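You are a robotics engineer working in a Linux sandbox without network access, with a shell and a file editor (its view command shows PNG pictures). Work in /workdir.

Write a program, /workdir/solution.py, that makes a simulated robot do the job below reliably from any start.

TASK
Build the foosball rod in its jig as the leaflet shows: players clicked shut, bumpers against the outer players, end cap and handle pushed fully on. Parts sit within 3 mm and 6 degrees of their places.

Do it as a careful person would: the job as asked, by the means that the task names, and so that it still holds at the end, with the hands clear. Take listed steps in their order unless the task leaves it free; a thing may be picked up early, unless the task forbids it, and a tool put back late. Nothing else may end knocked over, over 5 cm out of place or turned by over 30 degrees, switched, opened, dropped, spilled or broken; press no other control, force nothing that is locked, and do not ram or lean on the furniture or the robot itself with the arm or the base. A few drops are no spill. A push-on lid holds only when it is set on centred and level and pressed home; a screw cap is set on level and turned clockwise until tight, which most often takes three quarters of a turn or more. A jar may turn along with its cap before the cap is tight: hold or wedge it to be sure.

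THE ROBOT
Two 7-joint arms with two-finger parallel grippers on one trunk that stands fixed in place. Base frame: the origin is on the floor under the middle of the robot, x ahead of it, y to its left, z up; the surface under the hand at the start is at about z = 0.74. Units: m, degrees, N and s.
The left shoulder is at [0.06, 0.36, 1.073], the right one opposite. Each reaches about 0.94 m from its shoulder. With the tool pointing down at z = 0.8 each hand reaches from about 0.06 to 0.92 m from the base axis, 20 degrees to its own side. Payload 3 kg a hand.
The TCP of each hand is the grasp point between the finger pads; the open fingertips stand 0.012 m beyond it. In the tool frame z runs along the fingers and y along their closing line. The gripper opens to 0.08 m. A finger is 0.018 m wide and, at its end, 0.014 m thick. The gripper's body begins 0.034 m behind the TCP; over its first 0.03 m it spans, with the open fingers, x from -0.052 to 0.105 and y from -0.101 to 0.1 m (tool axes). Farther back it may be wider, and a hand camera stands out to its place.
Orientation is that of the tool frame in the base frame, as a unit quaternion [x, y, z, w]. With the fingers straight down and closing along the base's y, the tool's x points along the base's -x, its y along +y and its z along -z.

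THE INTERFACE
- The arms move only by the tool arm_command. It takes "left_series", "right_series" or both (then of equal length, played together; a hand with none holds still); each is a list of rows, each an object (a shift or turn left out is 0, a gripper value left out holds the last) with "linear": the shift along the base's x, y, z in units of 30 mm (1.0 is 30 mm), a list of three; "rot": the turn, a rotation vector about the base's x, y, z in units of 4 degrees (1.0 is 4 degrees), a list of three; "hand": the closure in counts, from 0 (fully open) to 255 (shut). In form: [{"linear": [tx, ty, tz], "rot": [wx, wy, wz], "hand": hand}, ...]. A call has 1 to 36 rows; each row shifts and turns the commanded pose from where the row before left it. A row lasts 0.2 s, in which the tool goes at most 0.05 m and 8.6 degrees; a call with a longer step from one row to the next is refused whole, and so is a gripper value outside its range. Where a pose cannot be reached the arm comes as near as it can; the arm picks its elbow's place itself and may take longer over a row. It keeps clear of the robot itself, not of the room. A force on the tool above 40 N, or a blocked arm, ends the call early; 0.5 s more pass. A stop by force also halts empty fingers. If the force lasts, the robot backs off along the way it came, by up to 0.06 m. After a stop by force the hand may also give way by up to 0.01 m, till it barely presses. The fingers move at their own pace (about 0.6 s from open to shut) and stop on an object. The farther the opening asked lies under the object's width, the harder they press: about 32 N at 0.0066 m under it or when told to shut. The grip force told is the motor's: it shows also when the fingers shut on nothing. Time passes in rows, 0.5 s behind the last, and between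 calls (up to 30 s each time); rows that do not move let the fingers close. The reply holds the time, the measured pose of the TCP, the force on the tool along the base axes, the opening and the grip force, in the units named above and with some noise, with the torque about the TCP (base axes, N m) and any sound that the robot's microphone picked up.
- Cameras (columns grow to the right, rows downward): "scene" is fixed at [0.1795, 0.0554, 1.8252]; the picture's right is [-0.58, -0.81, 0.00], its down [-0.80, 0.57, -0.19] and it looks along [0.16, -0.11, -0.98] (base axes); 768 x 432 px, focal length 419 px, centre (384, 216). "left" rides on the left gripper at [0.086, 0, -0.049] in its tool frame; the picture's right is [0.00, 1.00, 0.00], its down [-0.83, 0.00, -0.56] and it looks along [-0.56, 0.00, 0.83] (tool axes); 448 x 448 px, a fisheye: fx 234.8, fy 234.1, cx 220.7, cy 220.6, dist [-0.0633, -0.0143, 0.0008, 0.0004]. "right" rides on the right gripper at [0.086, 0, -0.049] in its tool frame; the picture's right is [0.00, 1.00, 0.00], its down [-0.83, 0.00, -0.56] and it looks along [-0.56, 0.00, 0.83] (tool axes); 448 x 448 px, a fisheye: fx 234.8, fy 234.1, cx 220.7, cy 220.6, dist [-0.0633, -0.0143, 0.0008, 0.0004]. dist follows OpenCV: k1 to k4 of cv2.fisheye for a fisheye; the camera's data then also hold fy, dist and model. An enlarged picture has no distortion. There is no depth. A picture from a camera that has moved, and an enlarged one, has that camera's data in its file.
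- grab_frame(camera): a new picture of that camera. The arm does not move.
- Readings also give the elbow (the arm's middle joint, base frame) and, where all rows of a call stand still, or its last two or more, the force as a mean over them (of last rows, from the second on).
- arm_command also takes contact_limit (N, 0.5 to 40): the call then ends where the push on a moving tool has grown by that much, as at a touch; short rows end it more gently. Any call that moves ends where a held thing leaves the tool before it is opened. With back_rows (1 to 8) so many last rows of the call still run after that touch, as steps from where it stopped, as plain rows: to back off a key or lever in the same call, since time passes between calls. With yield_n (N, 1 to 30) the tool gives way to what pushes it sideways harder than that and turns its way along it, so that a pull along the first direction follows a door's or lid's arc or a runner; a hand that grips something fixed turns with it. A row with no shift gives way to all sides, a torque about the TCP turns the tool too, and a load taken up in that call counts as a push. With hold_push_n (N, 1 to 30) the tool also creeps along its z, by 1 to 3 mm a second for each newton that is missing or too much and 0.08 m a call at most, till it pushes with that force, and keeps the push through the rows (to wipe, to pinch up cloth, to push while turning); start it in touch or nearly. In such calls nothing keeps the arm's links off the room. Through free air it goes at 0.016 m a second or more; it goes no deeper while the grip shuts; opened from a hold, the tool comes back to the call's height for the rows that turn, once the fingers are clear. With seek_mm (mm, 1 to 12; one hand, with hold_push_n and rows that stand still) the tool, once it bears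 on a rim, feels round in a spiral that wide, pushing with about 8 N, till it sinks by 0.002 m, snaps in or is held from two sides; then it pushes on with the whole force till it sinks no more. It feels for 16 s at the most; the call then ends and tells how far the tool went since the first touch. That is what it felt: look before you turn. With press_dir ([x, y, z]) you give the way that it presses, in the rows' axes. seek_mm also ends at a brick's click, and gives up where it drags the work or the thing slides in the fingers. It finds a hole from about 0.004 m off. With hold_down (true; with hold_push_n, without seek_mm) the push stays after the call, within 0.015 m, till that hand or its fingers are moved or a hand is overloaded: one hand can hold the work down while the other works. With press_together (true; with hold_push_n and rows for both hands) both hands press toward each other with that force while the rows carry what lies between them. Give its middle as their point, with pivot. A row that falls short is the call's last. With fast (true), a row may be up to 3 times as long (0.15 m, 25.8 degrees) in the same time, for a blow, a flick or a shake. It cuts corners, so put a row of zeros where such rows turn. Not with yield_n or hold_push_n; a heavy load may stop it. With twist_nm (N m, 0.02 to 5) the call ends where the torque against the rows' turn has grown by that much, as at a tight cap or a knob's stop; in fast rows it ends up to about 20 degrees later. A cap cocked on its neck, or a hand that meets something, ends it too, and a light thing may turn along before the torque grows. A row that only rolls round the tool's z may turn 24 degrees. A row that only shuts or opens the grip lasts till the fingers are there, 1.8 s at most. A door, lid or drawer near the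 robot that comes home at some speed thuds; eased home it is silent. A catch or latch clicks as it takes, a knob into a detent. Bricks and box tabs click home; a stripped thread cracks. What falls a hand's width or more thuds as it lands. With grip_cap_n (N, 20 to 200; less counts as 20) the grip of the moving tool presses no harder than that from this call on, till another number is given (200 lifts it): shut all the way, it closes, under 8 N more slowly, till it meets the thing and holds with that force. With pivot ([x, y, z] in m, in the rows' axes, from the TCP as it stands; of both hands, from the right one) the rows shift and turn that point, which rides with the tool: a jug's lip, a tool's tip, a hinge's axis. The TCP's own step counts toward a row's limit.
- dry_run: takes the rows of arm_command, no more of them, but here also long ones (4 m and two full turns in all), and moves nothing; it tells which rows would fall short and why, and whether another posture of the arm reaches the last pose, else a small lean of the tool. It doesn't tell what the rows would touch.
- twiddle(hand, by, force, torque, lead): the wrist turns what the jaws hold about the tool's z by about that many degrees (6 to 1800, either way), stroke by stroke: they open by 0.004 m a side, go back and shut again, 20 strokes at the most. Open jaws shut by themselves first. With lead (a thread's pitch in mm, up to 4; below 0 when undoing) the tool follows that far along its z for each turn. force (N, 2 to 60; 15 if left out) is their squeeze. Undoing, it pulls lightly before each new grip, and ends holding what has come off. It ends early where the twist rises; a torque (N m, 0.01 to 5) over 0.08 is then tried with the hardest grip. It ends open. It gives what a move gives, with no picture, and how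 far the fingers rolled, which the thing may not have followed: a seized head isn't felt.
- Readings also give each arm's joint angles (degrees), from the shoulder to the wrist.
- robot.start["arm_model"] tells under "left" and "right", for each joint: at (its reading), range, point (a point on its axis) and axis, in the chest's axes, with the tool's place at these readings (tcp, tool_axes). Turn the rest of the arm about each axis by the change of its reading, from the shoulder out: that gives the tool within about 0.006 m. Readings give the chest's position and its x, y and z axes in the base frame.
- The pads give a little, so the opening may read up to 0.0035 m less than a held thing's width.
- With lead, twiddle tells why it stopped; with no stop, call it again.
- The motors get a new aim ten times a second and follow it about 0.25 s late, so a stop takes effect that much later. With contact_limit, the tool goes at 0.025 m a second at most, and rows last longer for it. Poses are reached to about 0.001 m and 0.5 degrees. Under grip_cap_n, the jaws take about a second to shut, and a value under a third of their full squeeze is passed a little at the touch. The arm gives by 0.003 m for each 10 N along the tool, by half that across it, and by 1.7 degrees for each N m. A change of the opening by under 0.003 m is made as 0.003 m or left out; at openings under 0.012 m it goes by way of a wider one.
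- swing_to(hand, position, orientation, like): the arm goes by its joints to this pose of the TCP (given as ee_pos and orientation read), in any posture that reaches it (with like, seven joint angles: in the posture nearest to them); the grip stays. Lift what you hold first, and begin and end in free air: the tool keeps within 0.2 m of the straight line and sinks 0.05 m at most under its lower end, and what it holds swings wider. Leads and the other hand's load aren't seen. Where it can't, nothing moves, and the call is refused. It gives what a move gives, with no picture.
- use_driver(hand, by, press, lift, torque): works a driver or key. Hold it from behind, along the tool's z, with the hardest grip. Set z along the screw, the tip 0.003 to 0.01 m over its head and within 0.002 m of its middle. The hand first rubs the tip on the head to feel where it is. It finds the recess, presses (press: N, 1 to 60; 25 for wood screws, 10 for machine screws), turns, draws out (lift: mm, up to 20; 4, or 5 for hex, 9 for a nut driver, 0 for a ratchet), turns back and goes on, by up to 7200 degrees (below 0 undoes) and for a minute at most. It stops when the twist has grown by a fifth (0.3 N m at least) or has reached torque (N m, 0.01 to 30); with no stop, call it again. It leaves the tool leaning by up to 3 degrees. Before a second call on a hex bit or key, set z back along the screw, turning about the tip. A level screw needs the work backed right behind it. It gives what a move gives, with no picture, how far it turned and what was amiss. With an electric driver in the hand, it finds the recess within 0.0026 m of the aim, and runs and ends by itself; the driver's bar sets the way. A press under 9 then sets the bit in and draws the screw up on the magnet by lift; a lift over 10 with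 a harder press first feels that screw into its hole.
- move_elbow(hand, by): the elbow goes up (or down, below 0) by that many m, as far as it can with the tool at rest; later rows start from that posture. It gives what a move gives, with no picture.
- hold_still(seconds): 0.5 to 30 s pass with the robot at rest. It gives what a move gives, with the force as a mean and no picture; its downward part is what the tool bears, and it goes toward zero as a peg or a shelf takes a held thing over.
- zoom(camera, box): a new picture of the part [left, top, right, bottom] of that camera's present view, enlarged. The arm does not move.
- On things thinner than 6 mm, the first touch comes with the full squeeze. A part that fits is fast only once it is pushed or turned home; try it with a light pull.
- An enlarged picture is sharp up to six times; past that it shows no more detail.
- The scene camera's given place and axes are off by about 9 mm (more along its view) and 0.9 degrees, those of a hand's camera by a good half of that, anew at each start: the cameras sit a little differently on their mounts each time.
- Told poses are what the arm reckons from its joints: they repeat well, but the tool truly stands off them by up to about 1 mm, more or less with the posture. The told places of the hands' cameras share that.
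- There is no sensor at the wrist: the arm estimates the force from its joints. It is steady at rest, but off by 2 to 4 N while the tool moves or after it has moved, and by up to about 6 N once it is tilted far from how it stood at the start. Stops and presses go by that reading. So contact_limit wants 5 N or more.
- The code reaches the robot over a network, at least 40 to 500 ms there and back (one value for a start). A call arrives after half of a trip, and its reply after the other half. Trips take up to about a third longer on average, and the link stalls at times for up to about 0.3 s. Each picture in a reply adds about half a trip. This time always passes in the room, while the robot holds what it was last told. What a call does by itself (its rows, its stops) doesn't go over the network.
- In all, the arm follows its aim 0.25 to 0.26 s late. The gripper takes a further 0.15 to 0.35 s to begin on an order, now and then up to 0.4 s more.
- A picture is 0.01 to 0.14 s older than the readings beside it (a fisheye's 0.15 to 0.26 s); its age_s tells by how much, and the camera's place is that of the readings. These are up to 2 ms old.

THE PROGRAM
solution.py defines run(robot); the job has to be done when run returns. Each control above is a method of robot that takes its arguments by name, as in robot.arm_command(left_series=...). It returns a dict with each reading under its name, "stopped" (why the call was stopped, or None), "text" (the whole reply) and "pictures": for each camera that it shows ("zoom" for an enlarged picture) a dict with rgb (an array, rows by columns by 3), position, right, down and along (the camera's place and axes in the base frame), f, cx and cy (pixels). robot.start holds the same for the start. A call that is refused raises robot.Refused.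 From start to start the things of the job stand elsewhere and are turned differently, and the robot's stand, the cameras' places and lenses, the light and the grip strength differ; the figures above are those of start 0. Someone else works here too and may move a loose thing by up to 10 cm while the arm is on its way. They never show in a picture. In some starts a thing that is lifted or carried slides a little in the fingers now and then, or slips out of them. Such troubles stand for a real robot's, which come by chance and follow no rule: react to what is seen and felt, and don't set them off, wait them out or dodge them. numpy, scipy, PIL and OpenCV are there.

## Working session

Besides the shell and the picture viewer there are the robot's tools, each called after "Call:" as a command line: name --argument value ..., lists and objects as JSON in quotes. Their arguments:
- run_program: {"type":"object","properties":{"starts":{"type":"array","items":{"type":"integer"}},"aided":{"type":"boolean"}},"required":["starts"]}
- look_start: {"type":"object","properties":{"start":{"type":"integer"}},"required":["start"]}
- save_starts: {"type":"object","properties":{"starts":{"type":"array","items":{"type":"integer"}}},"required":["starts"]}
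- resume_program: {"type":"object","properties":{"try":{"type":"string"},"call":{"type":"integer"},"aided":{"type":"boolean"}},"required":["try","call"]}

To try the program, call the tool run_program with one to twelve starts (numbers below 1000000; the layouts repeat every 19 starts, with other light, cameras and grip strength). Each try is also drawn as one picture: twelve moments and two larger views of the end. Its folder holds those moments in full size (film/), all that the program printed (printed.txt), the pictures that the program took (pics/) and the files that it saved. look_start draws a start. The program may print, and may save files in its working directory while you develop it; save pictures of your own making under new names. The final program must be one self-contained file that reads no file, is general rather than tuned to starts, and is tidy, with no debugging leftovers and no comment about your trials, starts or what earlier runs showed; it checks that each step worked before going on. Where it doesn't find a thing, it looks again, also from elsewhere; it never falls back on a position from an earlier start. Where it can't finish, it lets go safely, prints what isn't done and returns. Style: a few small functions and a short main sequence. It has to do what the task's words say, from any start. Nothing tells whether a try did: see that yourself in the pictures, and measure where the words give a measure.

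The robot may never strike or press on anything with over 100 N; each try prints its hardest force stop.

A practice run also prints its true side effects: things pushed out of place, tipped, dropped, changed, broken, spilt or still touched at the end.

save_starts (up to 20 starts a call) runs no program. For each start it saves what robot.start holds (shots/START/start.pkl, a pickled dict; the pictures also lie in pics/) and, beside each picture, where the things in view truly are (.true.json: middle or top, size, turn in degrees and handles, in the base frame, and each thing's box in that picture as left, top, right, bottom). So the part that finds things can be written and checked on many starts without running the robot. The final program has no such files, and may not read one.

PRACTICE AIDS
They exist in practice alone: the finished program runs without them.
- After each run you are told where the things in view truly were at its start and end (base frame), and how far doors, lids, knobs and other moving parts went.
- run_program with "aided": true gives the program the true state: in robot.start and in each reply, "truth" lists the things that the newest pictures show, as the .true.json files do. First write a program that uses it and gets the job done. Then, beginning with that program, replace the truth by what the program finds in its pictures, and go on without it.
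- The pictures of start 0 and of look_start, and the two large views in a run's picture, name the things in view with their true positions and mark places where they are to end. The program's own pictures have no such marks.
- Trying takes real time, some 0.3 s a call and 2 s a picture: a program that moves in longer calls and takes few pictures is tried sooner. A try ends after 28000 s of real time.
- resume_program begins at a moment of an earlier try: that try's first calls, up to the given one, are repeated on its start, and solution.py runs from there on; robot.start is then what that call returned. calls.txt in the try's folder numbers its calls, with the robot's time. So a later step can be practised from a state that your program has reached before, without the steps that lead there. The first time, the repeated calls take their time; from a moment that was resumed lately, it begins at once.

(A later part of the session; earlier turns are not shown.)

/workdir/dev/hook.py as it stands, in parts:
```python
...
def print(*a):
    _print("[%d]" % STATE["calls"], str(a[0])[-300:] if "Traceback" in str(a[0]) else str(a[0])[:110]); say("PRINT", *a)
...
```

Call:
run_program --starts '[1010,1011,1012,1013,1014,1015,1016,1017,1018,1019]'

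```text
start 1010: the program ran to its end; ended at 925 s after 572 calls; force stops 0; side effects: none; picture: runs/089_start1010/film.png
truly, at the start (base frame, m): player back middle [0.331, -0.052, 0.748], turned -60.0 degrees; player back middle [0.32, 0.244, 0.748], turned -57.0 degrees; player back middle [0.428, 0.462, 0.748], turned -173.0 degrees; steel rod middle [0.596, -0.125, 0.768], turned 8.0 degrees; rubber bumper middle [0.497, 0.182, 0.757], turned 94.0 degrees; rubber bumper middle [0.498, -0.32, 0.757], turned 2.0 degrees; end cap middle [0.492, 0.269, 0.756], turned -86.0 degrees; striped player front middle [0.309, -0.197, 0.745], turned 11.0 degrees; striped player front middle [0.358, -0.554, 0.745], turned 135.0 degrees; striped player front middle [0.345, -0.326, 0.745], turned -134.0 degrees; rod handle middle [0.503, -0.422, 0.76], turned 93.0 degrees; rod rest middle [0.597, -0.125, 0.754], turned -82.0 degrees; long parts rest middle [0.502, -0.39, 0.744], turned -88.0 degrees; short parts rest middle [0.495, 0.227, 0.744], turned -86.0 degrees; leaflet middle [0.801, -0.07, 0.873], turned -87.0 degrees; lid middle [0.92, 0.49, 0.893], turned -80.0 degrees
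truly, at the end (base frame, m): player back middle [0.448, -0.18, 0.778], turned -90.0 degrees; player back middle [0.448, -0.05, 0.778], turned -90.0 degrees; player back middle [0.449, 0.079, 0.778], turned -90.0 degrees; steel rod middle [0.46, -0.05, 0.781], turned 0.0 degrees; rubber bumper middle [0.461, 0.105, 0.78], turned 0.0 degrees; rubber bumper middle [0.459, -0.206, 0.78], turned 0.0 degrees; end cap middle [0.461, 0.286, 0.78], turned 0.0 degrees; striped player front middle [0.449, 0.079, 0.787], turned -90.0 degrees; striped player front middle [0.448, -0.18, 0.787], turned -89.0 degrees; striped player front middle [0.448, -0.049, 0.787], turned -91.0 degrees; rod handle middle [0.459, -0.388, 0.781], turned 0.0 degrees; lid middle [0.92, 0.49, 0.893], turned -80.0 degrees; long parts rest middle [0.502, -0.39, 0.744], turned -88.0 degrees; penetrating oil can middle [0.92, 0.49, 0.821], turned -80.0 degrees; pencil middle [0.9, -0.53, 0.744], turned -62.0 degrees; short parts rest middle [0.496, 0.227, 0.744], turned -87.0 degrees
making room for the rod: the player front is no longer under the hand
The foosball rod is built.

start 1011: the program ran to its end; ended at 897 s after 531 calls; force stops 0; side effects: none; picture: runs/089_start1011/film.png
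truly, at the start (base frame, m): player back middle [0.37, -0.124, 0.748], turned 33.0 degrees; player back middle [0.429, 0.223, 0.748], turned -74.0 degrees; player back middle [0.359, 0.062, 0.748], turned 152.0 degrees; steel rod middle [0.622, 0.019, 0.768], turned 2.0 degrees; rubber bumper middle [0.534, 0.211, 0.757], turned 83.0 degrees; rubber bumper middle [0.554, -0.298, 0.757], turned 3.0 degrees; end cap middle [0.544, 0.298, 0.756], turned -97.0 degrees; striped player front middle [0.408, -0.325, 0.745], turned 128.0 degrees; striped player front middle [0.395, -0.551, 0.745], turned 48.0 degrees; striped player front middle [0.496, -0.394, 0.745], turned -175.0 degrees; rod handle middle [0.56, -0.4, 0.76], turned 95.0 degrees; rod rest middle [0.623, 0.019, 0.754], turned -88.0 degrees; long parts rest middle [0.559, -0.368, 0.744], turned -87.0 degrees; short parts rest middle [0.539, 0.256, 0.744], turned -97.0 degrees; leaflet middle [0.827, -0.129, 0.873], turned -76.0 degrees
truly, at the end (base frame, m): player back middle [0.498, -0.18, 0.778], turned -90.0 degrees; player back middle [0.499, 0.079, 0.778], turned -90.0 degrees; player back middle [0.498, -0.05, 0.778], turned -90.0 degrees; steel rod middle [0.51, -0.05, 0.781], turned 0.0 degrees; rubber bumper middle [0.511, 0.105, 0.78], turned 0.0 degrees; rubber bumper middle [0.509, -0.206, 0.78], turned 0.0 degrees; end cap middle [0.511, 0.286, 0.78], turned 0.0 degrees; striped player front middle [0.499, 0.079, 0.787], turned -90.0 degrees; striped player front middle [0.498, -0.18, 0.787], turned -90.0 degrees; striped player front middle [0.498, -0.05, 0.787], turned -91.0 degrees; rod handle middle [0.509, -0.388, 0.781], turned 180.0 degrees; long parts rest middle [0.557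, -0.368, 0.744], turned -86.0 degrees; short parts rest middle [0.538, 0.256, 0.744], turned -96.0 degrees; lid middle [0.97, 0.49, 0.893], turned -80.0 degrees; penetrating oil can middle [0.97, 0.49, 0.821], turned -80.0 degrees; pencil middle [0.95, -0.53, 0.744], turned -62.0 degrees
The foosball rod is built.

start 1012: the program ran to its end; ended at 813 s after 508 calls; force stops 0; side effects: none; picture: runs/089_start1012/film.png
truly, at the start (base frame, m): player back middle [0.487, 0.002, 0.748], turned -19.0 degrees; player back middle [0.473, 0.224, 0.748], turned 2.0 degrees; player back middle [0.531, 0.384, 0.748], turned 14.0 degrees; steel rod middle [0.717, -0.071, 0.768], turned 0.0 degrees; rubber bumper middle [0.646, 0.153, 0.757], turned 90.0 degrees; rubber bumper middle [0.608, -0.334, 0.757], turned -17.0 degrees; end cap middle [0.645, 0.239, 0.756], turned -90.0 degrees; striped player front middle [0.463, -0.16, 0.745], turned -139.0 degrees; striped player front middle [0.475, -0.56, 0.745], turned 150.0 degrees; striped player front middle [0.492, -0.409, 0.745], turned -178.0 degrees; rod handle middle [0.58, -0.433, 0.76], turned 75.0 degrees; short parts rest middle [0.645, 0.198, 0.744], turned -90.0 degrees; long parts rest middle [0.589, -0.401, 0.744], turned -107.0 degrees; rod rest middle [0.718, -0.071, 0.754], turned -90.0 degrees
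truly, at the end (base frame, m): player back middle [0.598, -0.23, 0.778], turned -90.0 degrees; player back middle [0.598, -0.1, 0.778], turned -90.0 degrees; player back middle [0.598, 0.029, 0.778], turned -90.0 degrees; steel rod middle [0.61, -0.1, 0.781], turned 0.0 degrees; rubber bumper middle [0.611, 0.055, 0.78], turned 0.0 degrees; rubber bumper middle [0.61, -0.256, 0.78], turned 180.0 degrees; end cap middle [0.611, 0.236, 0.78], turned 180.0 degrees; striped player front middle [0.598, 0.029, 0.787], turned -91.0 degrees; striped player front middle [0.598, -0.23, 0.787], turned -90.0 degrees; striped player front middle [0.598, -0.1, 0.787], turned -90.0 degrees; rod handle middle [0.609, -0.437, 0.781], turned 0.0 degrees; long parts rest middle [0.589, -0.401, 0.744], turned -106.0 degrees; short parts rest middle [0.646, 0.198, 0.744], turned -89.0 degrees
The foosball rod is built.

start 1013: the program ran to its end; ended at 1058 s after 590 calls; force stops 0; side effects: none; picture: runs/089_start1013/film.png
truly, at the start (base frame, m): player back middle [0.264, -0.189, 0.748], turned 135.0 degrees; player back middle [0.369, 0.103, 0.748], turned -36.0 degrees; player back middle [0.366, 0.269, 0.748], turned 7.0 degrees; steel rod middle [0.527, -0.118, 0.768], turned 0.0 degrees; rubber bumper middle [0.462, 0.082, 0.757], turned 94.0 degrees; rubber bumper middle [0.425, -0.441, 0.757], turned 12.0 degrees; end cap middle [0.457, 0.169, 0.756], turned -86.0 degrees; striped player front middle [0.304, -0.623, 0.745], turned 97.0 degrees; striped player front middle [0.622, -0.411, 0.745], turned -164.0 degrees; striped player front middle [0.299, -0.352, 0.745], turned -103.0 degrees; rod handle middle [0.446, -0.541, 0.76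], turned 103.0 degrees; long parts rest middle [0.44, -0.509, 0.744], turned -78.0 degrees; short parts rest middle [0.46, 0.127, 0.744], turned -86.0 degrees; rod rest middle [0.528, -0.118, 0.754], turned -90.0 degrees; leaflet middle [0.691, -0.049, 0.873], turned -87.0 degrees
truly, at the end (base frame, m): player back middle [0.398, -0.279, 0.778], turned -90.0 degrees; player back middle [0.398, -0.15, 0.778], turned -90.0 degrees; player back middle [0.398, -0.021, 0.778], turned -90.0 degrees; steel rod middle [0.41, -0.149, 0.781], turned 0.0 degrees; rubber bumper middle [0.41, 0.006, 0.78], turned 180.0 degrees; rubber bumper middle [0.41, -0.305, 0.78], turned -180.0 degrees; end cap middle [0.41, 0.186, 0.78], turned 180.0 degrees; striped player front middle [0.398, -0.15, 0.787], turned -90.0 degrees; striped player front middle [0.398, -0.02, 0.787], turned -90.0 degrees; striped player front middle [0.398, -0.279, 0.787], turned -90.0 degrees; rod handle middle [0.41, -0.487, 0.781], turned 180.0 degrees; long parts rest middle [0.441, -0.509, 0.744], turned -78.0 degrees; penetrating oil can middle [0.87, 0.39, 0.821], turned -80.0 degrees; pencil middle [0.85, -0.63, 0.744], turned -62.0 degrees; short parts rest middle [0.46, 0.128, 0.744], turned -87.0 degrees; bag of sugar middle [0.87, 0.75, 0.809], turned -102.0 degrees
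player back: the player back is no longer under the hand
The foosball rod is built.

start 1014: the program ran to its end; ended at 977 s after 527 calls; force stops 0; side effects: none; picture: runs/089_start1014/film.png
truly, at the start (base frame, m): player back middle [0.448, 0.293, 0.748], turned 35.0 degrees; player back middle [0.341, 0.303, 0.748], turned 146.0 degrees; player back middle [0.501, 0.482, 0.748], turned -8.0 degrees; steel rod middle [0.649, 0.053, 0.768], turned -3.0 degrees; rubber bumper middle [0.572, 0.292, 0.757], turned 88.0 degrees; rubber bumper middle [0.58, -0.226, 0.757], turned -7.0 degrees; end cap middle [0.574, 0.379, 0.756], turned -92.0 degrees; striped player front middle [0.4, -0.203, 0.745], turned 21.0 degrees; striped player front middle [0.425, -0.477, 0.745], turned -91.0 degrees; striped player front middle [0.462, -0.334, 0.745], turned -9.0 degrees; rod handle middle [0.57, -0.328, 0.76], turned 85.0 degrees; short parts rest middle [0.573, 0.337, 0.744], turned -92.0 degrees; leaflet middle [0.806, -0.101, 0.873], turned -88.0 degrees; long parts rest middle [0.574, -0.295, 0.744], turned -97.0 degrees; rod rest middle [0.65, 0.053, 0.754], turned -93.0 degrees
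truly, at the end (base frame, m): player back middle [0.499, 0.129, 0.778], turned -90.0 degrees; player back middle [0.498, 0.0, 0.778], turned -90.0 degrees; player back middle [0.497, -0.13, 0.778], turned -90.0 degrees; steel rod middle [0.51, 0.001, 0.781], turned 0.0 degrees; rubber bumper middle [0.511, 0.155, 0.78], turned 180.0 degrees; rubber bumper middle [0.509, -0.156, 0.78], turned 0.0 degrees; end cap middle [0.511, 0.336, 0.78], turned 0.0 degrees; striped player front middle [0.499, 0.129, 0.787], turned -89.0 degrees; striped player front middle [0.497, -0.129, 0.787], turned -91.0 degrees; striped player front middle [0.498, 0.0, 0.787], turned -89.0 degrees; rod handle middle [0.509, -0.337, 0.781], turned 0.0 degrees; short parts rest middle [0.573, 0.337, 0.744], turned -92.0 degrees; lid middle [0.97, 0.54, 0.893], turned -80.0 degrees; long parts rest middle [0.572, -0.295, 0.744], turned -96.0 degrees; penetrating oil can middle [0.97, 0.54, 0.821], turned -80.0 degrees; pencil middle [0.95, -0.48, 0.744], turned -62.0 degrees
player back: the player back is no longer under the hand
The foosball rod is built.

start 1015: the program ran to its end; ended at 1172 s after 605 calls; force stops 0; side effects: none; picture: runs/089_start1015/film.png
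truly, at the start (base frame, m): player back middle [0.266, -0.019, 0.748], turned -121.0 degrees; player back middle [0.391, 0.464, 0.748], turned 87.0 degrees; player back middle [0.272, 0.17, 0.748], turned 173.0 degrees; steel rod middle [0.521, 0.02, 0.768], turned -1.0 degrees; rubber bumper middle [0.347, 0.25, 0.757], turned 77.0 degrees; rubber bumper middle [0.453, -0.228, 0.757], turned 2.0 degrees; end cap middle [0.367, 0.334, 0.756], turned -103.0 degrees; striped player front middle [0.347, -0.239, 0.745], turned 110.0 degrees; striped player front middle [0.554, -0.301, 0.745], turned 177.0 degrees; striped player front middle [0.332, -0.363, 0.745], turned -115.0 degrees; rod handle middle [0.457, -0.331, 0.76], turned 93.0 degrees; leaflet middle [0.698, 0.032, 0.873], turned -94.0 degrees; rod rest middle [0.522, 0.02, 0.754], turned -91.0 degrees; short parts rest middle [0.357, 0.294, 0.744], turned -103.0 degrees; long parts rest middle [0.456, -0.298, 0.744], turned -88.0 degrees; lid middle [0.87, 0.54, 0.893], turned -80.0 degrees
truly, at the end (base frame, m): player back middle [0.397, -0.13, 0.778], turned -90.0 degrees; player back middle [0.398, 0.129, 0.778], turned -90.0 degrees; player back middle [0.398, 0.0, 0.778], turned -90.0 degrees; steel rod middle [0.41, 0.0, 0.781], turned 0.0 degrees; rubber bumper middle [0.41, 0.156, 0.78], turned 1.0 degrees; rubber bumper middle [0.409, -0.156, 0.78], turned 180.0 degrees; end cap middle [0.411, 0.336, 0.78], turned 180.0 degrees; striped player front middle [0.398, 0.129, 0.787], turned -89.0 degrees; striped player front middle [0.398, 0.0, 0.787], turned -89.0 degrees; striped player front middle [0.397, -0.13, 0.787], turned -90.0 degrees; rod handle middle [0.409, -0.337, 0.781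], turned 0.0 degrees; penetrating oil can middle [0.87, 0.54, 0.821], turned -80.0 degrees; pencil middle [0.85, -0.48, 0.744], turned -62.0 degrees; long parts rest middle [0.457, -0.298, 0.744], turned -88.0 degrees; bag of sugar middle [0.87, 0.9, 0.809], turned -102.0 degrees
player back: the player back is no longer under the hand
The foosball rod is built.

start 1016: the program ran to its end; ended at 917 s after 525 calls; force stops 0; side effects: none; picture: runs/089_start1016/film.png
truly, at the start (base frame, m): player back middle [0.363, 0.112, 0.748], turned -150.0 degrees; player back middle [0.432, 0.319, 0.748], turned 62.0 degrees; player back middle [0.29, 0.11, 0.748], turned 2.0 degrees; steel rod middle [0.568, -0.051, 0.768], turned -1.0 degrees; rubber bumper middle [0.451, 0.107, 0.757], turned 83.0 degrees; rubber bumper middle [0.584, -0.452, 0.757], turned -27.0 degrees; end cap middle [0.463, 0.193, 0.756], turned -97.0 degrees; striped player front middle [0.348, -0.386, 0.745], turned 147.0 degrees; striped player front middle [0.324, -0.189, 0.745], turned 23.0 degrees; striped player front middle [0.448, -0.588, 0.745], turned 1.0 degrees; rod handle middle [0.538, -0.544, 0.76], turned 64.0 degrees; short parts rest middle [0.457, 0.152, 0.744], turned -97.0 degrees; leaflet middle [0.793, -0.252, 0.873], turned -103.0 degrees; rod rest middle [0.569, -0.051, 0.754], turned -91.0 degrees; lid middle [0.92, 0.39, 0.893], turned -80.0 degrees; penetrating oil can middle [0.92, 0.39, 0.821], turned -80.0 degrees
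truly, at the end (base frame, m): player back middle [0.447, -0.28, 0.778], turned -90.0 degrees; player back middle [0.448, -0.021, 0.778], turned -90.0 degrees; player back middle [0.448, -0.15, 0.778], turned -90.0 degrees; steel rod middle [0.46, -0.149, 0.781], turned 0.0 degrees; rubber bumper middle [0.46, 0.005, 0.78], turned 0.0 degrees; rubber bumper middle [0.459, -0.306, 0.78], turned 0.0 degrees; end cap middle [0.461, 0.187, 0.78], turned 180.0 degrees; striped player front middle [0.448, -0.15, 0.787], turned -90.0 degrees; striped player front middle [0.448, -0.021, 0.787], turned -90.0 degrees; striped player front middle [0.447, -0.279, 0.787], turned -91.0 degrees; rod handle middle [0.459, -0.487, 0.781], turned 1.0 degrees; long parts rest middle [0.552, -0.514, 0.744], turned -117.0 degrees; lid middle [0.92, 0.39, 0.893], turned -80.0 degrees; penetrating oil can middle [0.92, 0.39, 0.821], turned -80.0 degrees; pencil middle [0.9, -0.63, 0.744], turned -62.0 degrees; short parts rest middle [0.458, 0.152, 0.744], turned -97.0 degrees
player back: the part has left the fingers
The foosball rod is built.

start 1017: the program ran to its end; ended at 930 s after 516 calls; force stops 0; side effects: none; picture: runs/089_start1017/film.png
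truly, at the start (base frame, m): player back middle [0.314, 0.089, 0.748], turned -51.0 degrees; player back middle [0.582, 0.336, 0.748], turned 123.0 degrees; player back middle [0.595, 0.161, 0.748], turned -18.0 degrees; steel rod middle [0.623, -0.18, 0.768], turned 4.0 degrees; rubber bumper middle [0.463, 0.176, 0.757], turned 83.0 degrees; rubber bumper middle [0.486, -0.327, 0.757], turned 5.0 degrees; end cap middle [0.473, 0.262, 0.756], turned -97.0 degrees; striped player front middle [0.328, -0.242, 0.745], turned -164.0 degrees; striped player front middle [0.331, -0.404, 0.745], turned 96.0 degrees; striped player front middle [0.365, -0.54, 0.745], turned -49.0 degrees; rod handle middle [0.496, -0.429, 0.76], turned 97.0 degrees; long parts rest middle [0.493, -0.397, 0.744], turned -85.0 degrees; rod rest middle [0.623, -0.18, 0.754], turned -86.0 degrees; leaflet middle [0.793, -0.03, 0.873], turned -89.0 degrees; short parts rest middle [0.468, 0.22, 0.744], turned -97.0 degrees; lid middle [0.92, 0.44, 0.893], turned -80.0 degrees
truly, at the end (base frame, m): player back middle [0.447, -0.23, 0.778], turned -90.0 degrees; player back middle [0.448, 0.029, 0.778], turned -90.0 degrees; player back middle [0.448, -0.1, 0.778], turned -90.0 degrees; steel rod middle [0.46, -0.1, 0.781], turned 0.0 degrees; rubber bumper middle [0.461, 0.055, 0.78], turned 0.0 degrees; rubber bumper middle [0.459, -0.256, 0.78], turned 0.0 degrees; end cap middle [0.461, 0.236, 0.78], turned 0.0 degrees; striped player front middle [0.448, 0.029, 0.787], turned -90.0 degrees; striped player front middle [0.447, -0.23, 0.787], turned -89.0 degrees; striped player front middle [0.448, -0.1, 0.787], turned -90.0 degrees; rod handle middle [0.459, -0.437, 0.781],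 turned 0.0 degrees; lid middle [0.92, 0.44, 0.893], turned -80.0 degrees; long parts rest middle [0.493, -0.397, 0.744], turned -85.0 degrees; penetrating oil can middle [0.92, 0.44, 0.821], turned -80.0 degrees; pencil middle [0.9, -0.58, 0.744], turned -62.0 degrees; short parts rest middle [0.469, 0.22, 0.744], turned -97.0 degrees
The foosball rod is built.

start 1018: the program ran to its end; ended at 929 s after 551 calls; force stops 0; side effects: none; picture: runs/089_start1018/film.png
truly, at the start (base frame, m): player back middle [0.386, -0.246, 0.748], turned 40.0 degrees; player back middle [0.381, -0.074, 0.748], turned 4.0 degrees; player back middle [0.649, 0.119, 0.748], turned 134.0 degrees; steel rod middle [0.66, -0.206, 0.768], turned 4.0 degrees; rubber bumper middle [0.504, 0.119, 0.757], turned 109.0 degrees; rubber bumper middle [0.553, -0.434, 0.757], turned -6.0 degrees; end cap middle [0.475, 0.201, 0.756], turned -71.0 degrees; striped player front middle [0.44, -0.47, 0.745], turned -131.0 degrees; striped player front middle [0.399, -0.652, 0.745], turned -107.0 degrees; striped player front middle [0.77, -0.448, 0.745], turned -93.0 degrees; rod handle middle [0.542, -0.536, 0.76], turned 85.0 degrees; long parts rest middle [0.546, -0.504, 0.744], turned -96.0 degrees; short parts rest middle [0.489, 0.161, 0.744], turned -71.0 degrees; leaflet middle [0.859, -0.093, 0.873], turned -101.0 degrees; rod rest middle [0.661, -0.206, 0.754], turned -86.0 degrees
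truly, at the end (base frame, m): player back middle [0.498, -0.329, 0.778], turned -90.0 degrees; player back middle [0.498, -0.2, 0.778], turned -90.0 degrees; player back middle [0.498, -0.071, 0.778], turned -90.0 degrees; steel rod middle [0.51, -0.2, 0.781], turned 0.0 degrees; rubber bumper middle [0.51, -0.044, 0.78], turned 180.0 degrees; rubber bumper middle [0.509, -0.356, 0.78], turned 0.0 degrees; end cap middle [0.511, 0.136, 0.78], turned 2.0 degrees; striped player front middle [0.498, -0.07, 0.787], turned -90.0 degrees; striped player front middle [0.498, -0.33, 0.787], turned -89.0 degrees; striped player front middle [0.498, -0.2, 0.787], turned -89.0 degrees; rod handle middle [0.509, -0.537, 0.781], turned 180.0 degrees; long parts rest middle [0.545, -0.503, 0.744], turned -97.0 degrees; short parts rest middle [0.488, 0.161, 0.744], turned -70.0 degrees; lid middle [0.97, 0.34, 0.893], turned -80.0 degrees; penetrating oil can middle [0.97, 0.34, 0.821], turned -80.0 degrees; pencil middle [0.95, -0.68, 0.744], turned -62.0 degrees
player back: the part has left the fingers
player back: the player back is no longer under the hand
The foosball rod is built.

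start 1019: the program ran to its end; ended at 1052 s after 630 calls; force stops 0; side effects: none; picture: runs/089_start1019/film.png
truly, at the start (base frame, m): player back middle [0.352, 0.152, 0.748], turned 31.0 degrees; player back middle [0.44, 0.152, 0.748], turned 164.0 degrees; player back middle [0.477, 0.3, 0.748], turned -34.0 degrees; steel rod middle [0.587, -0.181, 0.768], turned -2.0 degrees; rubber bumper middle [0.507, 0.085, 0.757], turned 93.0 degrees; rubber bumper middle [0.477, -0.446, 0.757], turned -4.0 degrees; end cap middle [0.502, 0.172, 0.756], turned -87.0 degrees; striped player front middle [0.683, -0.455, 0.745], turned -38.0 degrees; striped player front middle [0.34, -0.367, 0.745], turned 64.0 degrees; striped player front middle [0.349, -0.523, 0.745], turned -157.0 degrees; rod handle middle [0.471, -0.548, 0.76], turned 87.0 degrees; rod rest middle [0.587, -0.181, 0.754], turned -92.0 degrees; long parts rest middle [0.473, -0.516, 0.744], turned -94.0 degrees; short parts rest middle [0.505, 0.13, 0.744], turned -87.0 degrees; lid middle [0.92, 0.39, 0.893], turned -80.0 degrees; leaflet middle [0.801, -0.151, 0.873], turned -110.0 degrees
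truly, at the end (base frame, m): player back middle [0.448, -0.28, 0.778], turned -90.0 degrees; player back middle [0.448, -0.021, 0.778], turned -90.0 degrees; player back middle [0.448, -0.15, 0.778], turned -90.0 degrees; steel rod middle [0.46, -0.149, 0.781], turned 0.0 degrees; rubber bumper middle [0.46, 0.006, 0.78], turned 0.0 degrees; rubber bumper middle [0.459, -0.306, 0.78], turned 180.0 degrees; end cap middle [0.461, 0.186, 0.78], turned 0.0 degrees; striped player front middle [0.448, -0.15, 0.787], turned -89.0 degrees; striped player front middle [0.448, -0.021, 0.787], turned -89.0 degrees; striped player front middle [0.448, -0.279, 0.787], turned -91.0 degrees; rod handle middle [0.459, -0.487, 0.781], turned 180.0 degrees; long parts rest middle [0.474, -0.516, 0.744], turned -94.0 degrees; lid middle [0.92, 0.39, 0.893], turned -80.0 degrees; penetrating oil can middle [0.92, 0.39, 0.821], turned -80.0 degrees; pencil middle [0.9, -0.63, 0.744], turned -62.0 degrees; short parts rest middle [0.506, 0.13, 0.744], turned -87.0 degrees
player back: the part has left the fingers
player back: the player back is no longer under the hand
The foosball rod is built.
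```

```bash
cd /workdir; md5sum solution.py runs/089_start1019/solution.py
```

```text
dd14b147e6dda0b07dfb67c69bc01fe4  solution.py
dd14b147e6dda0b07dfb67c69bc01fe4  runs/089_start1019/solution.py
```

View /workdir/runs/089_start1019/film.png

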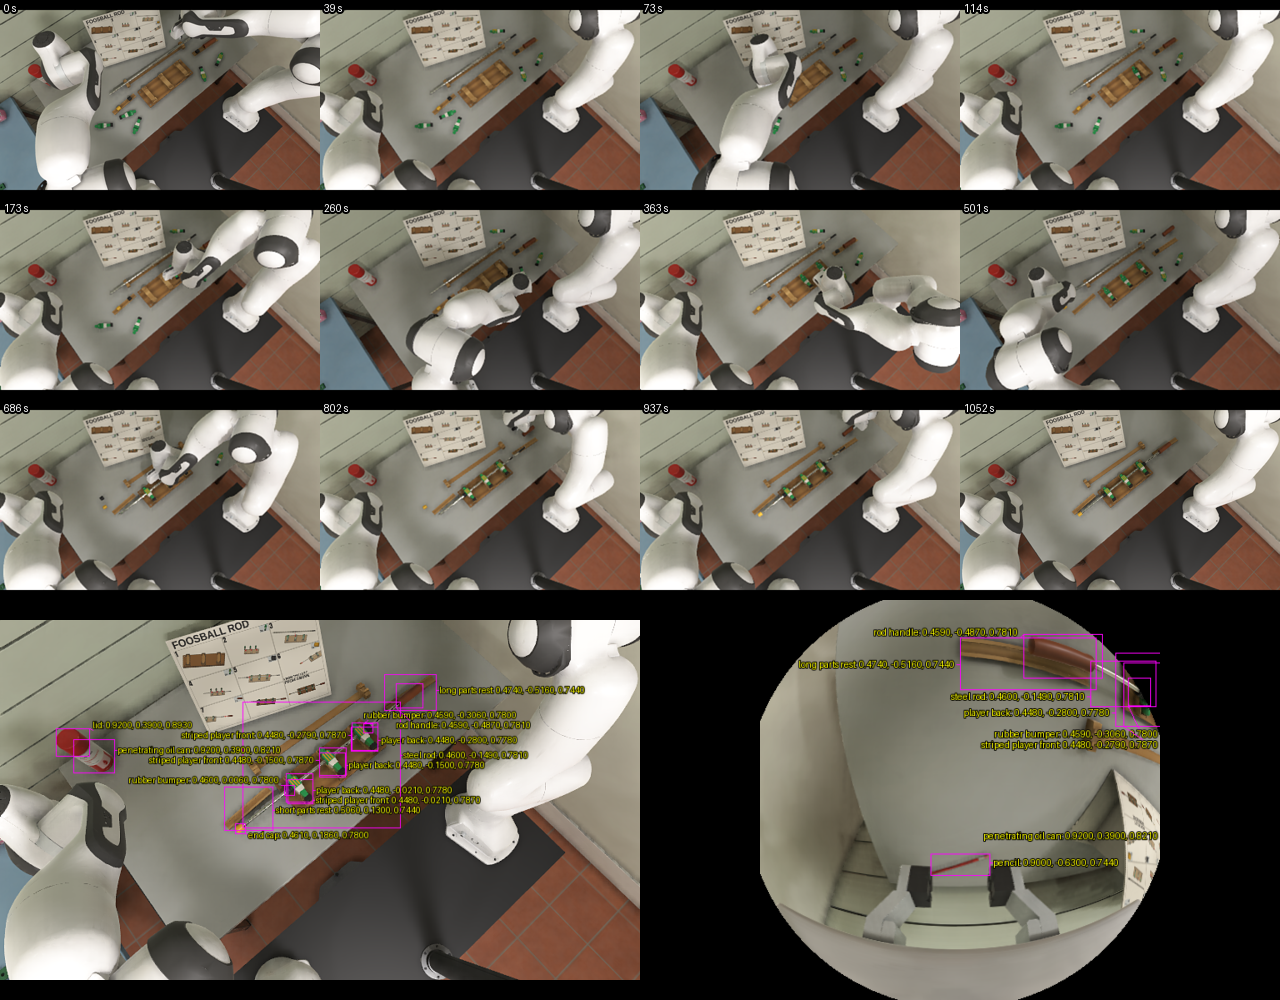

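Call:
run_program --starts '[1020,1021,1022,1023,1024,1025,1026,1027,1028]'

```text
start 1020: the program ran to its end; ended at 720 s after 474 calls; force stops 0; side effects: none; picture: runs/090_start1020/film.png
truly, at the start (base frame, m): player back middle [0.512, 0.432, 0.748], turned -146.0 degrees; player back middle [0.479, 0.108, 0.748], turned 12.0 degrees; player back middle [0.495, 0.271, 0.748], turned -145.0 degrees; steel rod middle [0.766, -0.041, 0.768], turned -6.0 degrees; rubber bumper middle [0.622, 0.242, 0.757], turned 91.0 degrees; rubber bumper middle [0.529, -0.338, 0.757], turned 23.0 degrees; end cap middle [0.62, 0.329, 0.756], turned -89.0 degrees; striped player front middle [0.466, -0.358, 0.745], turned 5.0 degrees; striped player front middle [0.494, -0.127, 0.745], turned -175.0 degrees; striped player front middle [0.678, -0.399, 0.745], turned -157.0 degrees; rod handle middle [0.571, -0.431, 0.76], turned 115.0 degrees; short parts rest middle [0.621, 0.287, 0.744], turned -89.0 degrees; rod rest middle [0.767, -0.041, 0.754], turned -96.0 degrees; long parts rest middle [0.558, -0.401, 0.744], turned -67.0 degrees
truly, at the end (base frame, m): player back middle [0.598, 0.079, 0.778], turned -90.0 degrees; player back middle [0.598, -0.18, 0.778], turned -90.0 degrees; player back middle [0.598, -0.05, 0.778], turned -90.0 degrees; steel rod middle [0.61, -0.05, 0.781], turned 0.0 degrees; rubber bumper middle [0.61, 0.105, 0.78], turned -180.0 degrees; rubber bumper middle [0.61, -0.206, 0.78], turned 0.0 degrees; end cap middle [0.611, 0.285, 0.78], turned 0.0 degrees; striped player front middle [0.598, -0.05, 0.787], turned -90.0 degrees; striped player front middle [0.598, 0.079, 0.787], turned -90.0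 degrees; striped player front middle [0.598, -0.18, 0.787], turned -90.0 degrees; rod handle middle [0.61, -0.388, 0.781], turned 0.0 degrees; long parts rest middle [0.557, -0.402, 0.744], turned -67.0 degrees; short parts rest middle [0.62, 0.287, 0.744], turned -89.0 degrees
The foosball rod is built.

start 1021: the program ran to its end; ended at 811 s after 552 calls; force stops 0; side effects: none; picture: runs/090_start1021/film.png
truly, at the start (base frame, m): player back middle [0.558, 0.305, 0.748], turned 13.0 degrees; player back middle [0.739, 0.17, 0.748], turned 101.0 degrees; player back middle [0.411, -0.1, 0.748], turned 32.0 degrees; steel rod middle [0.728, -0.1, 0.768], turned 2.0 degrees; rubber bumper middle [0.514, 0.105, 0.757], turned 72.0 degrees; rubber bumper middle [0.609, -0.412, 0.757], turned -3.0 degrees; end cap middle [0.54, 0.188, 0.756], turned -108.0 degrees; striped player front middle [0.451, -0.434, 0.745], turned 71.0 degrees; striped player front middle [0.726, -0.439, 0.745], turned -24.0 degrees; striped player front middle [0.466, -0.598, 0.745], turned 137.0 degrees; rod handle middle [0.605, -0.514, 0.76], turned 88.0 degrees; short parts rest middle [0.528, 0.148, 0.744], turned -108.0 degrees; long parts rest middle [0.606, -0.482, 0.744], turned -93.0 degrees
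truly, at the end (base frame, m): player back middle [0.548, -0.15, 0.778], turned -90.0 degrees; player back middle [0.548, -0.021, 0.778], turned -90.0 degrees; player back middle [0.548, -0.279, 0.778], turned -90.0 degrees; steel rod middle [0.56, -0.15, 0.781], turned 0.0 degrees; rubber bumper middle [0.561, 0.006, 0.78], turned 180.0 degrees; rubber bumper middle [0.56, -0.306, 0.78], turned 0.0 degrees; end cap middle [0.561, 0.186, 0.78], turned 180.0 degrees; striped player front middle [0.548, -0.15, 0.787], turned -90.0 degrees; striped player front middle [0.548, -0.021, 0.787], turned -90.0 degrees; striped player front middle [0.548, -0.279, 0.787], turned -91.0 degrees; rod handle middle [0.559, -0.487, 0.781], turned 0.0 degrees; long parts rest middle [0.607, -0.482, 0.744], turned -93.0 degrees; short parts rest middle [0.53, 0.147, 0.744], turned -108.0 degrees; lid middle [1.02, 0.39, 0.893], turned -80.0 degrees
The foosball rod is built.

start 1022: the program ran to its end; ended at 943 s after 598 calls; force stops 0; side effects: none; picture: runs/090_start1022/film.png
truly, at the start (base frame, m): player back middle [0.318, -0.138, 0.748], turned 153.0 degrees; player back middle [0.342, 0.073, 0.748], turned 45.0 degrees; player back middle [0.603, 0.208, 0.748], turned -50.0 degrees; steel rod middle [0.577, -0.085, 0.768], turned 1.0 degrees; rubber bumper middle [0.435, 0.096, 0.757], turned 87.0 degrees; rubber bumper middle [0.483, -0.435, 0.757], turned 3.0 degrees; end cap middle [0.44, 0.183, 0.756], turned -93.0 degrees; striped player front middle [0.317, -0.262, 0.745], turned -144.0 degrees; striped player front middle [0.452, -0.682, 0.745], turned -35.0 degrees; striped player front middle [0.603, -0.52, 0.745], turned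 85.0 degrees; rod handle middle [0.49, -0.537, 0.76], turned 95.0 degrees; short parts rest middle [0.438, 0.141, 0.744], turned -93.0 degrees; long parts rest middle [0.488, -0.505, 0.744], turned -87.0 degrees; rod rest middle [0.578, -0.085, 0.754], turned -89.0 degrees; leaflet middle [0.782, -0.129, 0.873], turned -76.0 degrees
truly, at the end (base frame, m): player back middle [0.448, -0.2, 0.778], turned -90.0 degrees; player back middle [0.448, -0.329, 0.778], turned -90.0 degrees; player back middle [0.448, -0.071, 0.778], turned -90.0 degrees; steel rod middle [0.46, -0.2, 0.781], turned 0.0 degrees; rubber bumper middle [0.46, -0.045, 0.78], turned 0.0 degrees; rubber bumper middle [0.46, -0.356, 0.78], turned 0.0 degrees; end cap middle [0.459, 0.136, 0.78], turned 180.0 degrees; striped player front middle [0.448, -0.071, 0.787], turned -90.0 degrees; striped player front middle [0.448, -0.199, 0.787], turned -91.0 degrees; striped player front middle [0.448, -0.33, 0.787], turned -89.0 degrees; rod handle middle [0.461, -0.537, 0.781], turned 0.0 degrees; long parts rest middle [0.488, -0.505, 0.744], turned -87.0 degrees; penetrating oil can middle [0.92, 0.34, 0.821], turned -80.0 degrees; pencil middle [0.9, -0.68, 0.744], turned -62.0 degrees; short parts rest middle [0.44, 0.141, 0.744], turned -93.0 degrees
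making room for the rod: the part has left the fingers
player front: the player front is no longer under the hand
The foosball rod is built.

start 1023: the program ran to its end; ended at 908 s after 555 calls; force stops 0; side effects: none; picture: runs/090_start1023/film.png
truly, at the start (base frame, m): player back middle [0.423, 0.072, 0.748], turned 109.0 degrees; player back middle [0.717, 0.162, 0.748], turned 115.0 degrees; player back middle [0.488, 0.321, 0.748], turned -77.0 degrees; steel rod middle [0.703, -0.185, 0.768], turned -2.0 degrees; rubber bumper middle [0.539, 0.088, 0.757], turned 101.0 degrees; rubber bumper middle [0.597, -0.414, 0.757], turned -1.0 degrees; end cap middle [0.523, 0.173, 0.756], turned -79.0 degrees; striped player front middle [0.412, -0.224, 0.745], turned 50.0 degrees; striped player front middle [0.479, -0.407, 0.745], turned -84.0 degrees; striped player front middle [0.462, -0.561, 0.745], turned -1.0 degrees; rod handle middle [0.596, -0.517, 0.76], turned 90.0 degrees; short parts rest middle [0.531, 0.132, 0.744], turned -79.0 degrees; rod rest middle [0.704, -0.185, 0.754], turned -92.0 degrees; long parts rest middle [0.596, -0.484, 0.744], turned -91.0 degrees
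truly, at the end (base frame, m): player back middle [0.548, -0.28, 0.778], turned -90.0 degrees; player back middle [0.548, -0.021, 0.778], turned -90.0 degrees; player back middle [0.548, -0.15, 0.778], turned -90.0 degrees; steel rod middle [0.56, -0.15, 0.781], turned 0.0 degrees; rubber bumper middle [0.56, 0.005, 0.78], turned 0.0 degrees; rubber bumper middle [0.561, -0.306, 0.78], turned 0.0 degrees; end cap middle [0.559, 0.186, 0.78], turned 0.0 degrees; striped player front middle [0.548, -0.021, 0.787], turned -90.0 degrees; striped player front middle [0.548, -0.28, 0.787], turned -90.0 degrees; striped player front middle [0.548, -0.15, 0.787], turned -90.0 degrees; rod handle middle [0.561, -0.487, 0.781], turned -180.0 degrees; long parts rest middle [0.597, -0.484, 0.744], turned -91.0 degrees; short parts rest middle [0.53, 0.132, 0.744], turned -80.0 degrees
player front: the player front is no longer under the hand
The foosball rod is built.

start 1024: the program ran to its end; ended at 1097 s after 575 calls; force stops 0; side effects: none; picture: runs/090_start1024/film.png
truly, at the start (base frame, m): player back middle [0.436, -0.017, 0.748], turned 45.0 degrees; player back middle [0.442, 0.297, 0.748], turned 60.0 degrees; player back middle [0.506, 0.119, 0.748], turned -116.0 degrees; steel rod middle [0.68, -0.188, 0.768], turned -1.0 degrees; rubber bumper middle [0.624, 0.132, 0.757], turned 96.0 degrees; rubber bumper middle [0.605, -0.409, 0.757], turned 5.0 degrees; end cap middle [0.615, 0.218, 0.756], turned -84.0 degrees; striped player front middle [0.427, -0.294, 0.745], turned 81.0 degrees; striped player front middle [0.45, -0.396, 0.745], turned -47.0 degrees; striped player front middle [0.516, -0.538, 0.745],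 turned -29.0 degrees; rod handle middle [0.615, -0.511, 0.76], turned 97.0 degrees; short parts rest middle [0.62, 0.177, 0.744], turned -84.0 degrees; long parts rest middle [0.612, -0.479, 0.744], turned -85.0 degrees; rod rest middle [0.681, -0.188, 0.754], turned -91.0 degrees; leaflet middle [0.917, -0.22, 0.873], turned -96.0 degrees
truly, at the end (base frame, m): player back middle [0.548, -0.28, 0.778], turned -90.0 degrees; player back middle [0.548, -0.021, 0.778], turned -90.0 degrees; player back middle [0.548, -0.15, 0.778], turned -90.0 degrees; steel rod middle [0.56, -0.149, 0.781], turned 0.0 degrees; rubber bumper middle [0.56, 0.005, 0.78], turned 180.0 degrees; rubber bumper middle [0.559, -0.306, 0.78], turned 0.0 degrees; end cap middle [0.561, 0.187, 0.78], turned 0.0 degrees; striped player front middle [0.548, -0.021, 0.787], turned -90.0 degrees; striped player front middle [0.548, -0.15, 0.787], turned -89.0 degrees; striped player front middle [0.548, -0.28, 0.787], turned -90.0 degrees; rod handle middle [0.559, -0.486, 0.781], turned 180.0 degrees; long parts rest middle [0.612, -0.479, 0.744], turned -85.0 degrees; short parts rest middle [0.621, 0.177, 0.744], turned -84.0 degrees
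handle: the handle does not lie as expected
The foosball rod is built.

start 1025: the program ran to its end; ended at 935 s after 521 calls; force stops 0; side effects: none; picture: runs/090_start1025/film.png
truly, at the start (base frame, m): player back middle [0.442, 0.089, 0.748], turned 52.0 degrees; player back middle [0.59, 0.313, 0.748], turned -47.0 degrees; player back middle [0.783, 0.215, 0.748], turned 153.0 degrees; steel rod middle [0.747, -0.087, 0.768], turned -5.0 degrees; rubber bumper middle [0.564, 0.09, 0.757], turned 65.0 degrees; rubber bumper middle [0.589, -0.394, 0.757], turned 12.0 degrees; end cap middle [0.601, 0.168, 0.756], turned -115.0 degrees; striped player front middle [0.496, -0.323, 0.745], turned 174.0 degrees; striped player front middle [0.494, -0.54, 0.745], turned 139.0 degrees; striped player front middle [0.486, -0.169, 0.745], turned -11.0 degrees; rod handle middle [0.611, -0.494, 0.76], turned 103.0 degrees; short parts rest middle [0.583, 0.13, 0.744], turned -115.0 degrees; long parts rest middle [0.605, -0.463, 0.744], turned -78.0 degrees; rod rest middle [0.747, -0.087, 0.754], turned -95.0 degrees
truly, at the end (base frame, m): player back middle [0.597, -0.28, 0.778], turned -90.0 degrees; player back middle [0.598, -0.15, 0.778], turned -90.0 degrees; player back middle [0.598, -0.021, 0.778], turned -90.0 degrees; steel rod middle [0.61, -0.149, 0.781], turned 0.0 degrees; rubber bumper middle [0.61, 0.005, 0.78], turned 0.0 degrees; rubber bumper middle [0.609, -0.306, 0.78], turned 0.0 degrees; end cap middle [0.611, 0.187, 0.78], turned 0.0 degrees; striped player front middle [0.598, -0.15, 0.787], turned -90.0 degrees; striped player front middle [0.597, -0.28, 0.787], turned -89.0 degrees; striped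 player front middle [0.598, -0.021, 0.787], turned -90.0 degrees; rod handle middle [0.609, -0.486, 0.781], turned 0.0 degrees; long parts rest middle [0.603, -0.463, 0.744], turned -78.0 degrees; short parts rest middle [0.584, 0.13, 0.744], turned -115.0 degrees
The foosball rod is built.

start 1026: the program ran to its end; ended at 769 s after 523 calls; force stops 0; side effects: none; picture: runs/090_start1026/film.png
truly, at the start (base frame, m): player back middle [0.372, 0.227, 0.748], turned -76.0 degrees; player back middle [0.554, 0.283, 0.748], turned 89.0 degrees; player back middle [0.402, 0.117, 0.748], turned 98.0 degrees; steel rod middle [0.625, -0.127, 0.768], turned 3.0 degrees; rubber bumper middle [0.523, 0.117, 0.757], turned 95.0 degrees; rubber bumper middle [0.526, -0.379, 0.757], turned 9.0 degrees; end cap middle [0.516, 0.203, 0.756], turned -85.0 degrees; striped player front middle [0.438, -0.432, 0.745], turned -66.0 degrees; striped player front middle [0.384, -0.354, 0.745], turned -79.0 degrees; striped player front middle [0.447, -0.56, 0.745], turned -161.0 degrees; rod handle middle [0.543, -0.48, 0.76], turned 100.0 degrees; long parts rest middle [0.538, -0.448, 0.744], turned -81.0 degrees; rod rest middle [0.625, -0.127, 0.754], turned -87.0 degrees; short parts rest middle [0.52, 0.161, 0.744], turned -85.0 degrees; leaflet middle [0.803, -0.09, 0.873], turned -97.0 degrees
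truly, at the end (base frame, m): player back middle [0.498, -0.15, 0.778], turned -90.0 degrees; player back middle [0.498, -0.021, 0.778], turned -90.0 degrees; player back middle [0.498, -0.28, 0.778], turned -90.0 degrees; steel rod middle [0.51, -0.149, 0.781], turned 0.0 degrees; rubber bumper middle [0.51, 0.005, 0.78], turned 0.0 degrees; rubber bumper middle [0.51, -0.306, 0.78], turned 0.0 degrees; end cap middle [0.511, 0.187, 0.78], turned 180.0 degrees; striped player front middle [0.498, -0.15, 0.787], turned -91.0 degrees; striped player front middle [0.498, -0.021, 0.787], turned -90.0 degrees; striped player front middle [0.498, -0.28, 0.787], turned -90.0 degrees; rod handle middle [0.51, -0.486, 0.781], turned 0.0 degrees; long parts rest middle [0.54, -0.448, 0.744], turned -81.0 degrees; short parts rest middle [0.521, 0.162, 0.744], turned -85.0 degrees; penetrating oil can middle [0.97, 0.39, 0.821], turned -80.0 degrees; pencil middle [0.95, -0.63, 0.744], turned -62.0 degrees
The foosball rod is built.

start 1027: the program ran to its end; ended at 820 s after 557 calls; force stops 0; side effects: none; picture: runs/090_start1027/film.png
truly, at the start (base frame, m): player back middle [0.378, 0.046, 0.748], turned 143.0 degrees; player back middle [0.386, 0.305, 0.748], turned 97.0 degrees; player back middle [0.41, 0.471, 0.748], turned 155.0 degrees; steel rod middle [0.629, 0.095, 0.768], turned -4.0 degrees; rubber bumper middle [0.538, 0.308, 0.757], turned 113.0 degrees; rubber bumper middle [0.539, -0.303, 0.757], turned -3.0 degrees; end cap middle [0.504, 0.388, 0.756], turned -67.0 degrees; striped player front middle [0.39, -0.416, 0.745], turned 56.0 degrees; striped player front middle [0.4, -0.274, 0.745], turned -20.0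 degrees; striped player front middle [0.353, -0.123, 0.745], turned -150.0 degrees; rod handle middle [0.533, -0.405, 0.76], turned 88.0 degrees; leaflet middle [0.793, -0.062, 0.873], turned -88.0 degrees; short parts rest middle [0.521, 0.349, 0.744], turned -67.0 degrees; long parts rest middle [0.535, -0.373, 0.744], turned -93.0 degrees; rod rest middle [0.63, 0.095, 0.754], turned -94.0 degrees
truly, at the end (base frame, m): player back middle [0.498, -0.13, 0.778], turned -90.0 degrees; player back middle [0.498, 0.0, 0.778], turned -90.0 degrees; player back middle [0.498, 0.129, 0.778], turned -90.0 degrees; steel rod middle [0.51, 0.0, 0.781], turned 0.0 degrees; rubber bumper middle [0.51, 0.155, 0.78], turned -1.0 degrees; rubber bumper middle [0.51, -0.156, 0.78], turned 0.0 degrees; end cap middle [0.509, 0.336, 0.78], turned 179.0 degrees; striped player front middle [0.498, -0.13, 0.787], turned -90.0 degrees; striped player front middle [0.498, 0.0, 0.787], turned -90.0 degrees; striped player front middle [0.498, 0.13, 0.787], turned -91.0 degrees; rod handle middle [0.51, -0.337, 0.781], turned -180.0 degrees; long parts rest middle [0.536, -0.373, 0.744], turned -93.0 degrees; short parts rest middle [0.521, 0.349, 0.744], turned -67.0 degrees; lid middle [0.97, 0.54, 0.893], turned -80.0 degrees; penetrating oil can middle [0.97, 0.54, 0.821], turned -80.0 degrees; pencil middle [0.95, -0.48, 0.744], turned -62.0 degrees
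The foosball rod is built.

start 1028: the program ran to its end; ended at 746 s after 503 calls; force stops 0; side effects: none; picture: runs/090_start1028/film.png
truly, at the start (base frame, m): player back middle [0.334, -0.019, 0.748], turned 43.0 degrees; player back middle [0.352, 0.1, 0.748], turned -82.0 degrees; player back middle [0.366, 0.19, 0.748], turned 30.0 degrees; steel rod middle [0.624, -0.26, 0.768], turned 3.0 degrees; rubber bumper middle [0.518, 0.07, 0.757], turned 95.0 degrees; rubber bumper middle [0.467, -0.442, 0.757], turned 10.0 degrees; end cap middle [0.511, 0.157, 0.756], turned -85.0 degrees; striped player front middle [0.339, -0.433, 0.745], turned 121.0 degrees; striped player front middle [0.364, -0.519, 0.745], turned -92.0 degrees; striped player front middle [0.458, -0.688, 0.745], turned -5.0 degrees; rod handle middle [0.486, -0.543, 0.76], turned 101.0 degrees; leaflet middle [0.8, -0.22, 0.873], turned -90.0 degrees; long parts rest middle [0.48, -0.511, 0.744], turned -80.0 degrees; short parts rest middle [0.515, 0.115, 0.744], turned -85.0 degrees; rod rest middle [0.625, -0.26, 0.754], turned -87.0 degrees; lid middle [0.92, 0.34, 0.893], turned -80.0 degrees
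truly, at the end (base frame, m): player back middle [0.448, -0.329, 0.778], turned -90.0 degrees; player back middle [0.448, -0.2, 0.778], turned -90.0 degrees; player back middle [0.448, -0.071, 0.778], turned -90.0 degrees; steel rod middle [0.46, -0.2, 0.781], turned 0.0 degrees; rubber bumper middle [0.46, -0.044, 0.78], turned 180.0 degrees; rubber bumper middle [0.46, -0.356, 0.78], turned 0.0 degrees; end cap middle [0.461, 0.136, 0.78], turned -180.0 degrees; striped player front middle [0.448, -0.2, 0.787], turned -90.0 degrees; striped player front middle [0.448, -0.071, 0.787], turned -90.0 degrees; striped player front middle [0.448, -0.329, 0.787], turned -91.0 degrees; rod handle middle [0.46, -0.537, 0.781], turned 0.0 degrees; long parts rest middle [0.481, -0.511, 0.744], turned -80.0 degrees; penetrating oil can middle [0.92, 0.34, 0.821], turned -80.0 degrees; short parts rest middle [0.516, 0.115, 0.744], turned -86.0 degrees; pencil middle [0.9, -0.68, 0.744], turned -62.0 degrees; rod rest middle [0.625, -0.26, 0.754], turned -87.0 degrees
The foosball rod is built.
```

```bash
cd /workdir; md5sum solution.py runs/090_start1028/solution.py; grep -n "#" solution.py | grep -i -E "start|trial|run |runs|earlier|debug|todo" | head; grep -c "print(" solution.py; grep -l "left the fingers" runs/089*/printed.txt runs/090*/printed.txt | wc -l; grep -l -E "no longer under|not lie as" runs/089*/printed.txt runs/090*/printed.txt | wc -l
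```

```text
dd14b147e6dda0b07dfb67c69bc01fe4  solution.py
dd14b147e6dda0b07dfb67c69bc01fe4  runs/090_start1028/solution.py
5
4
9
```

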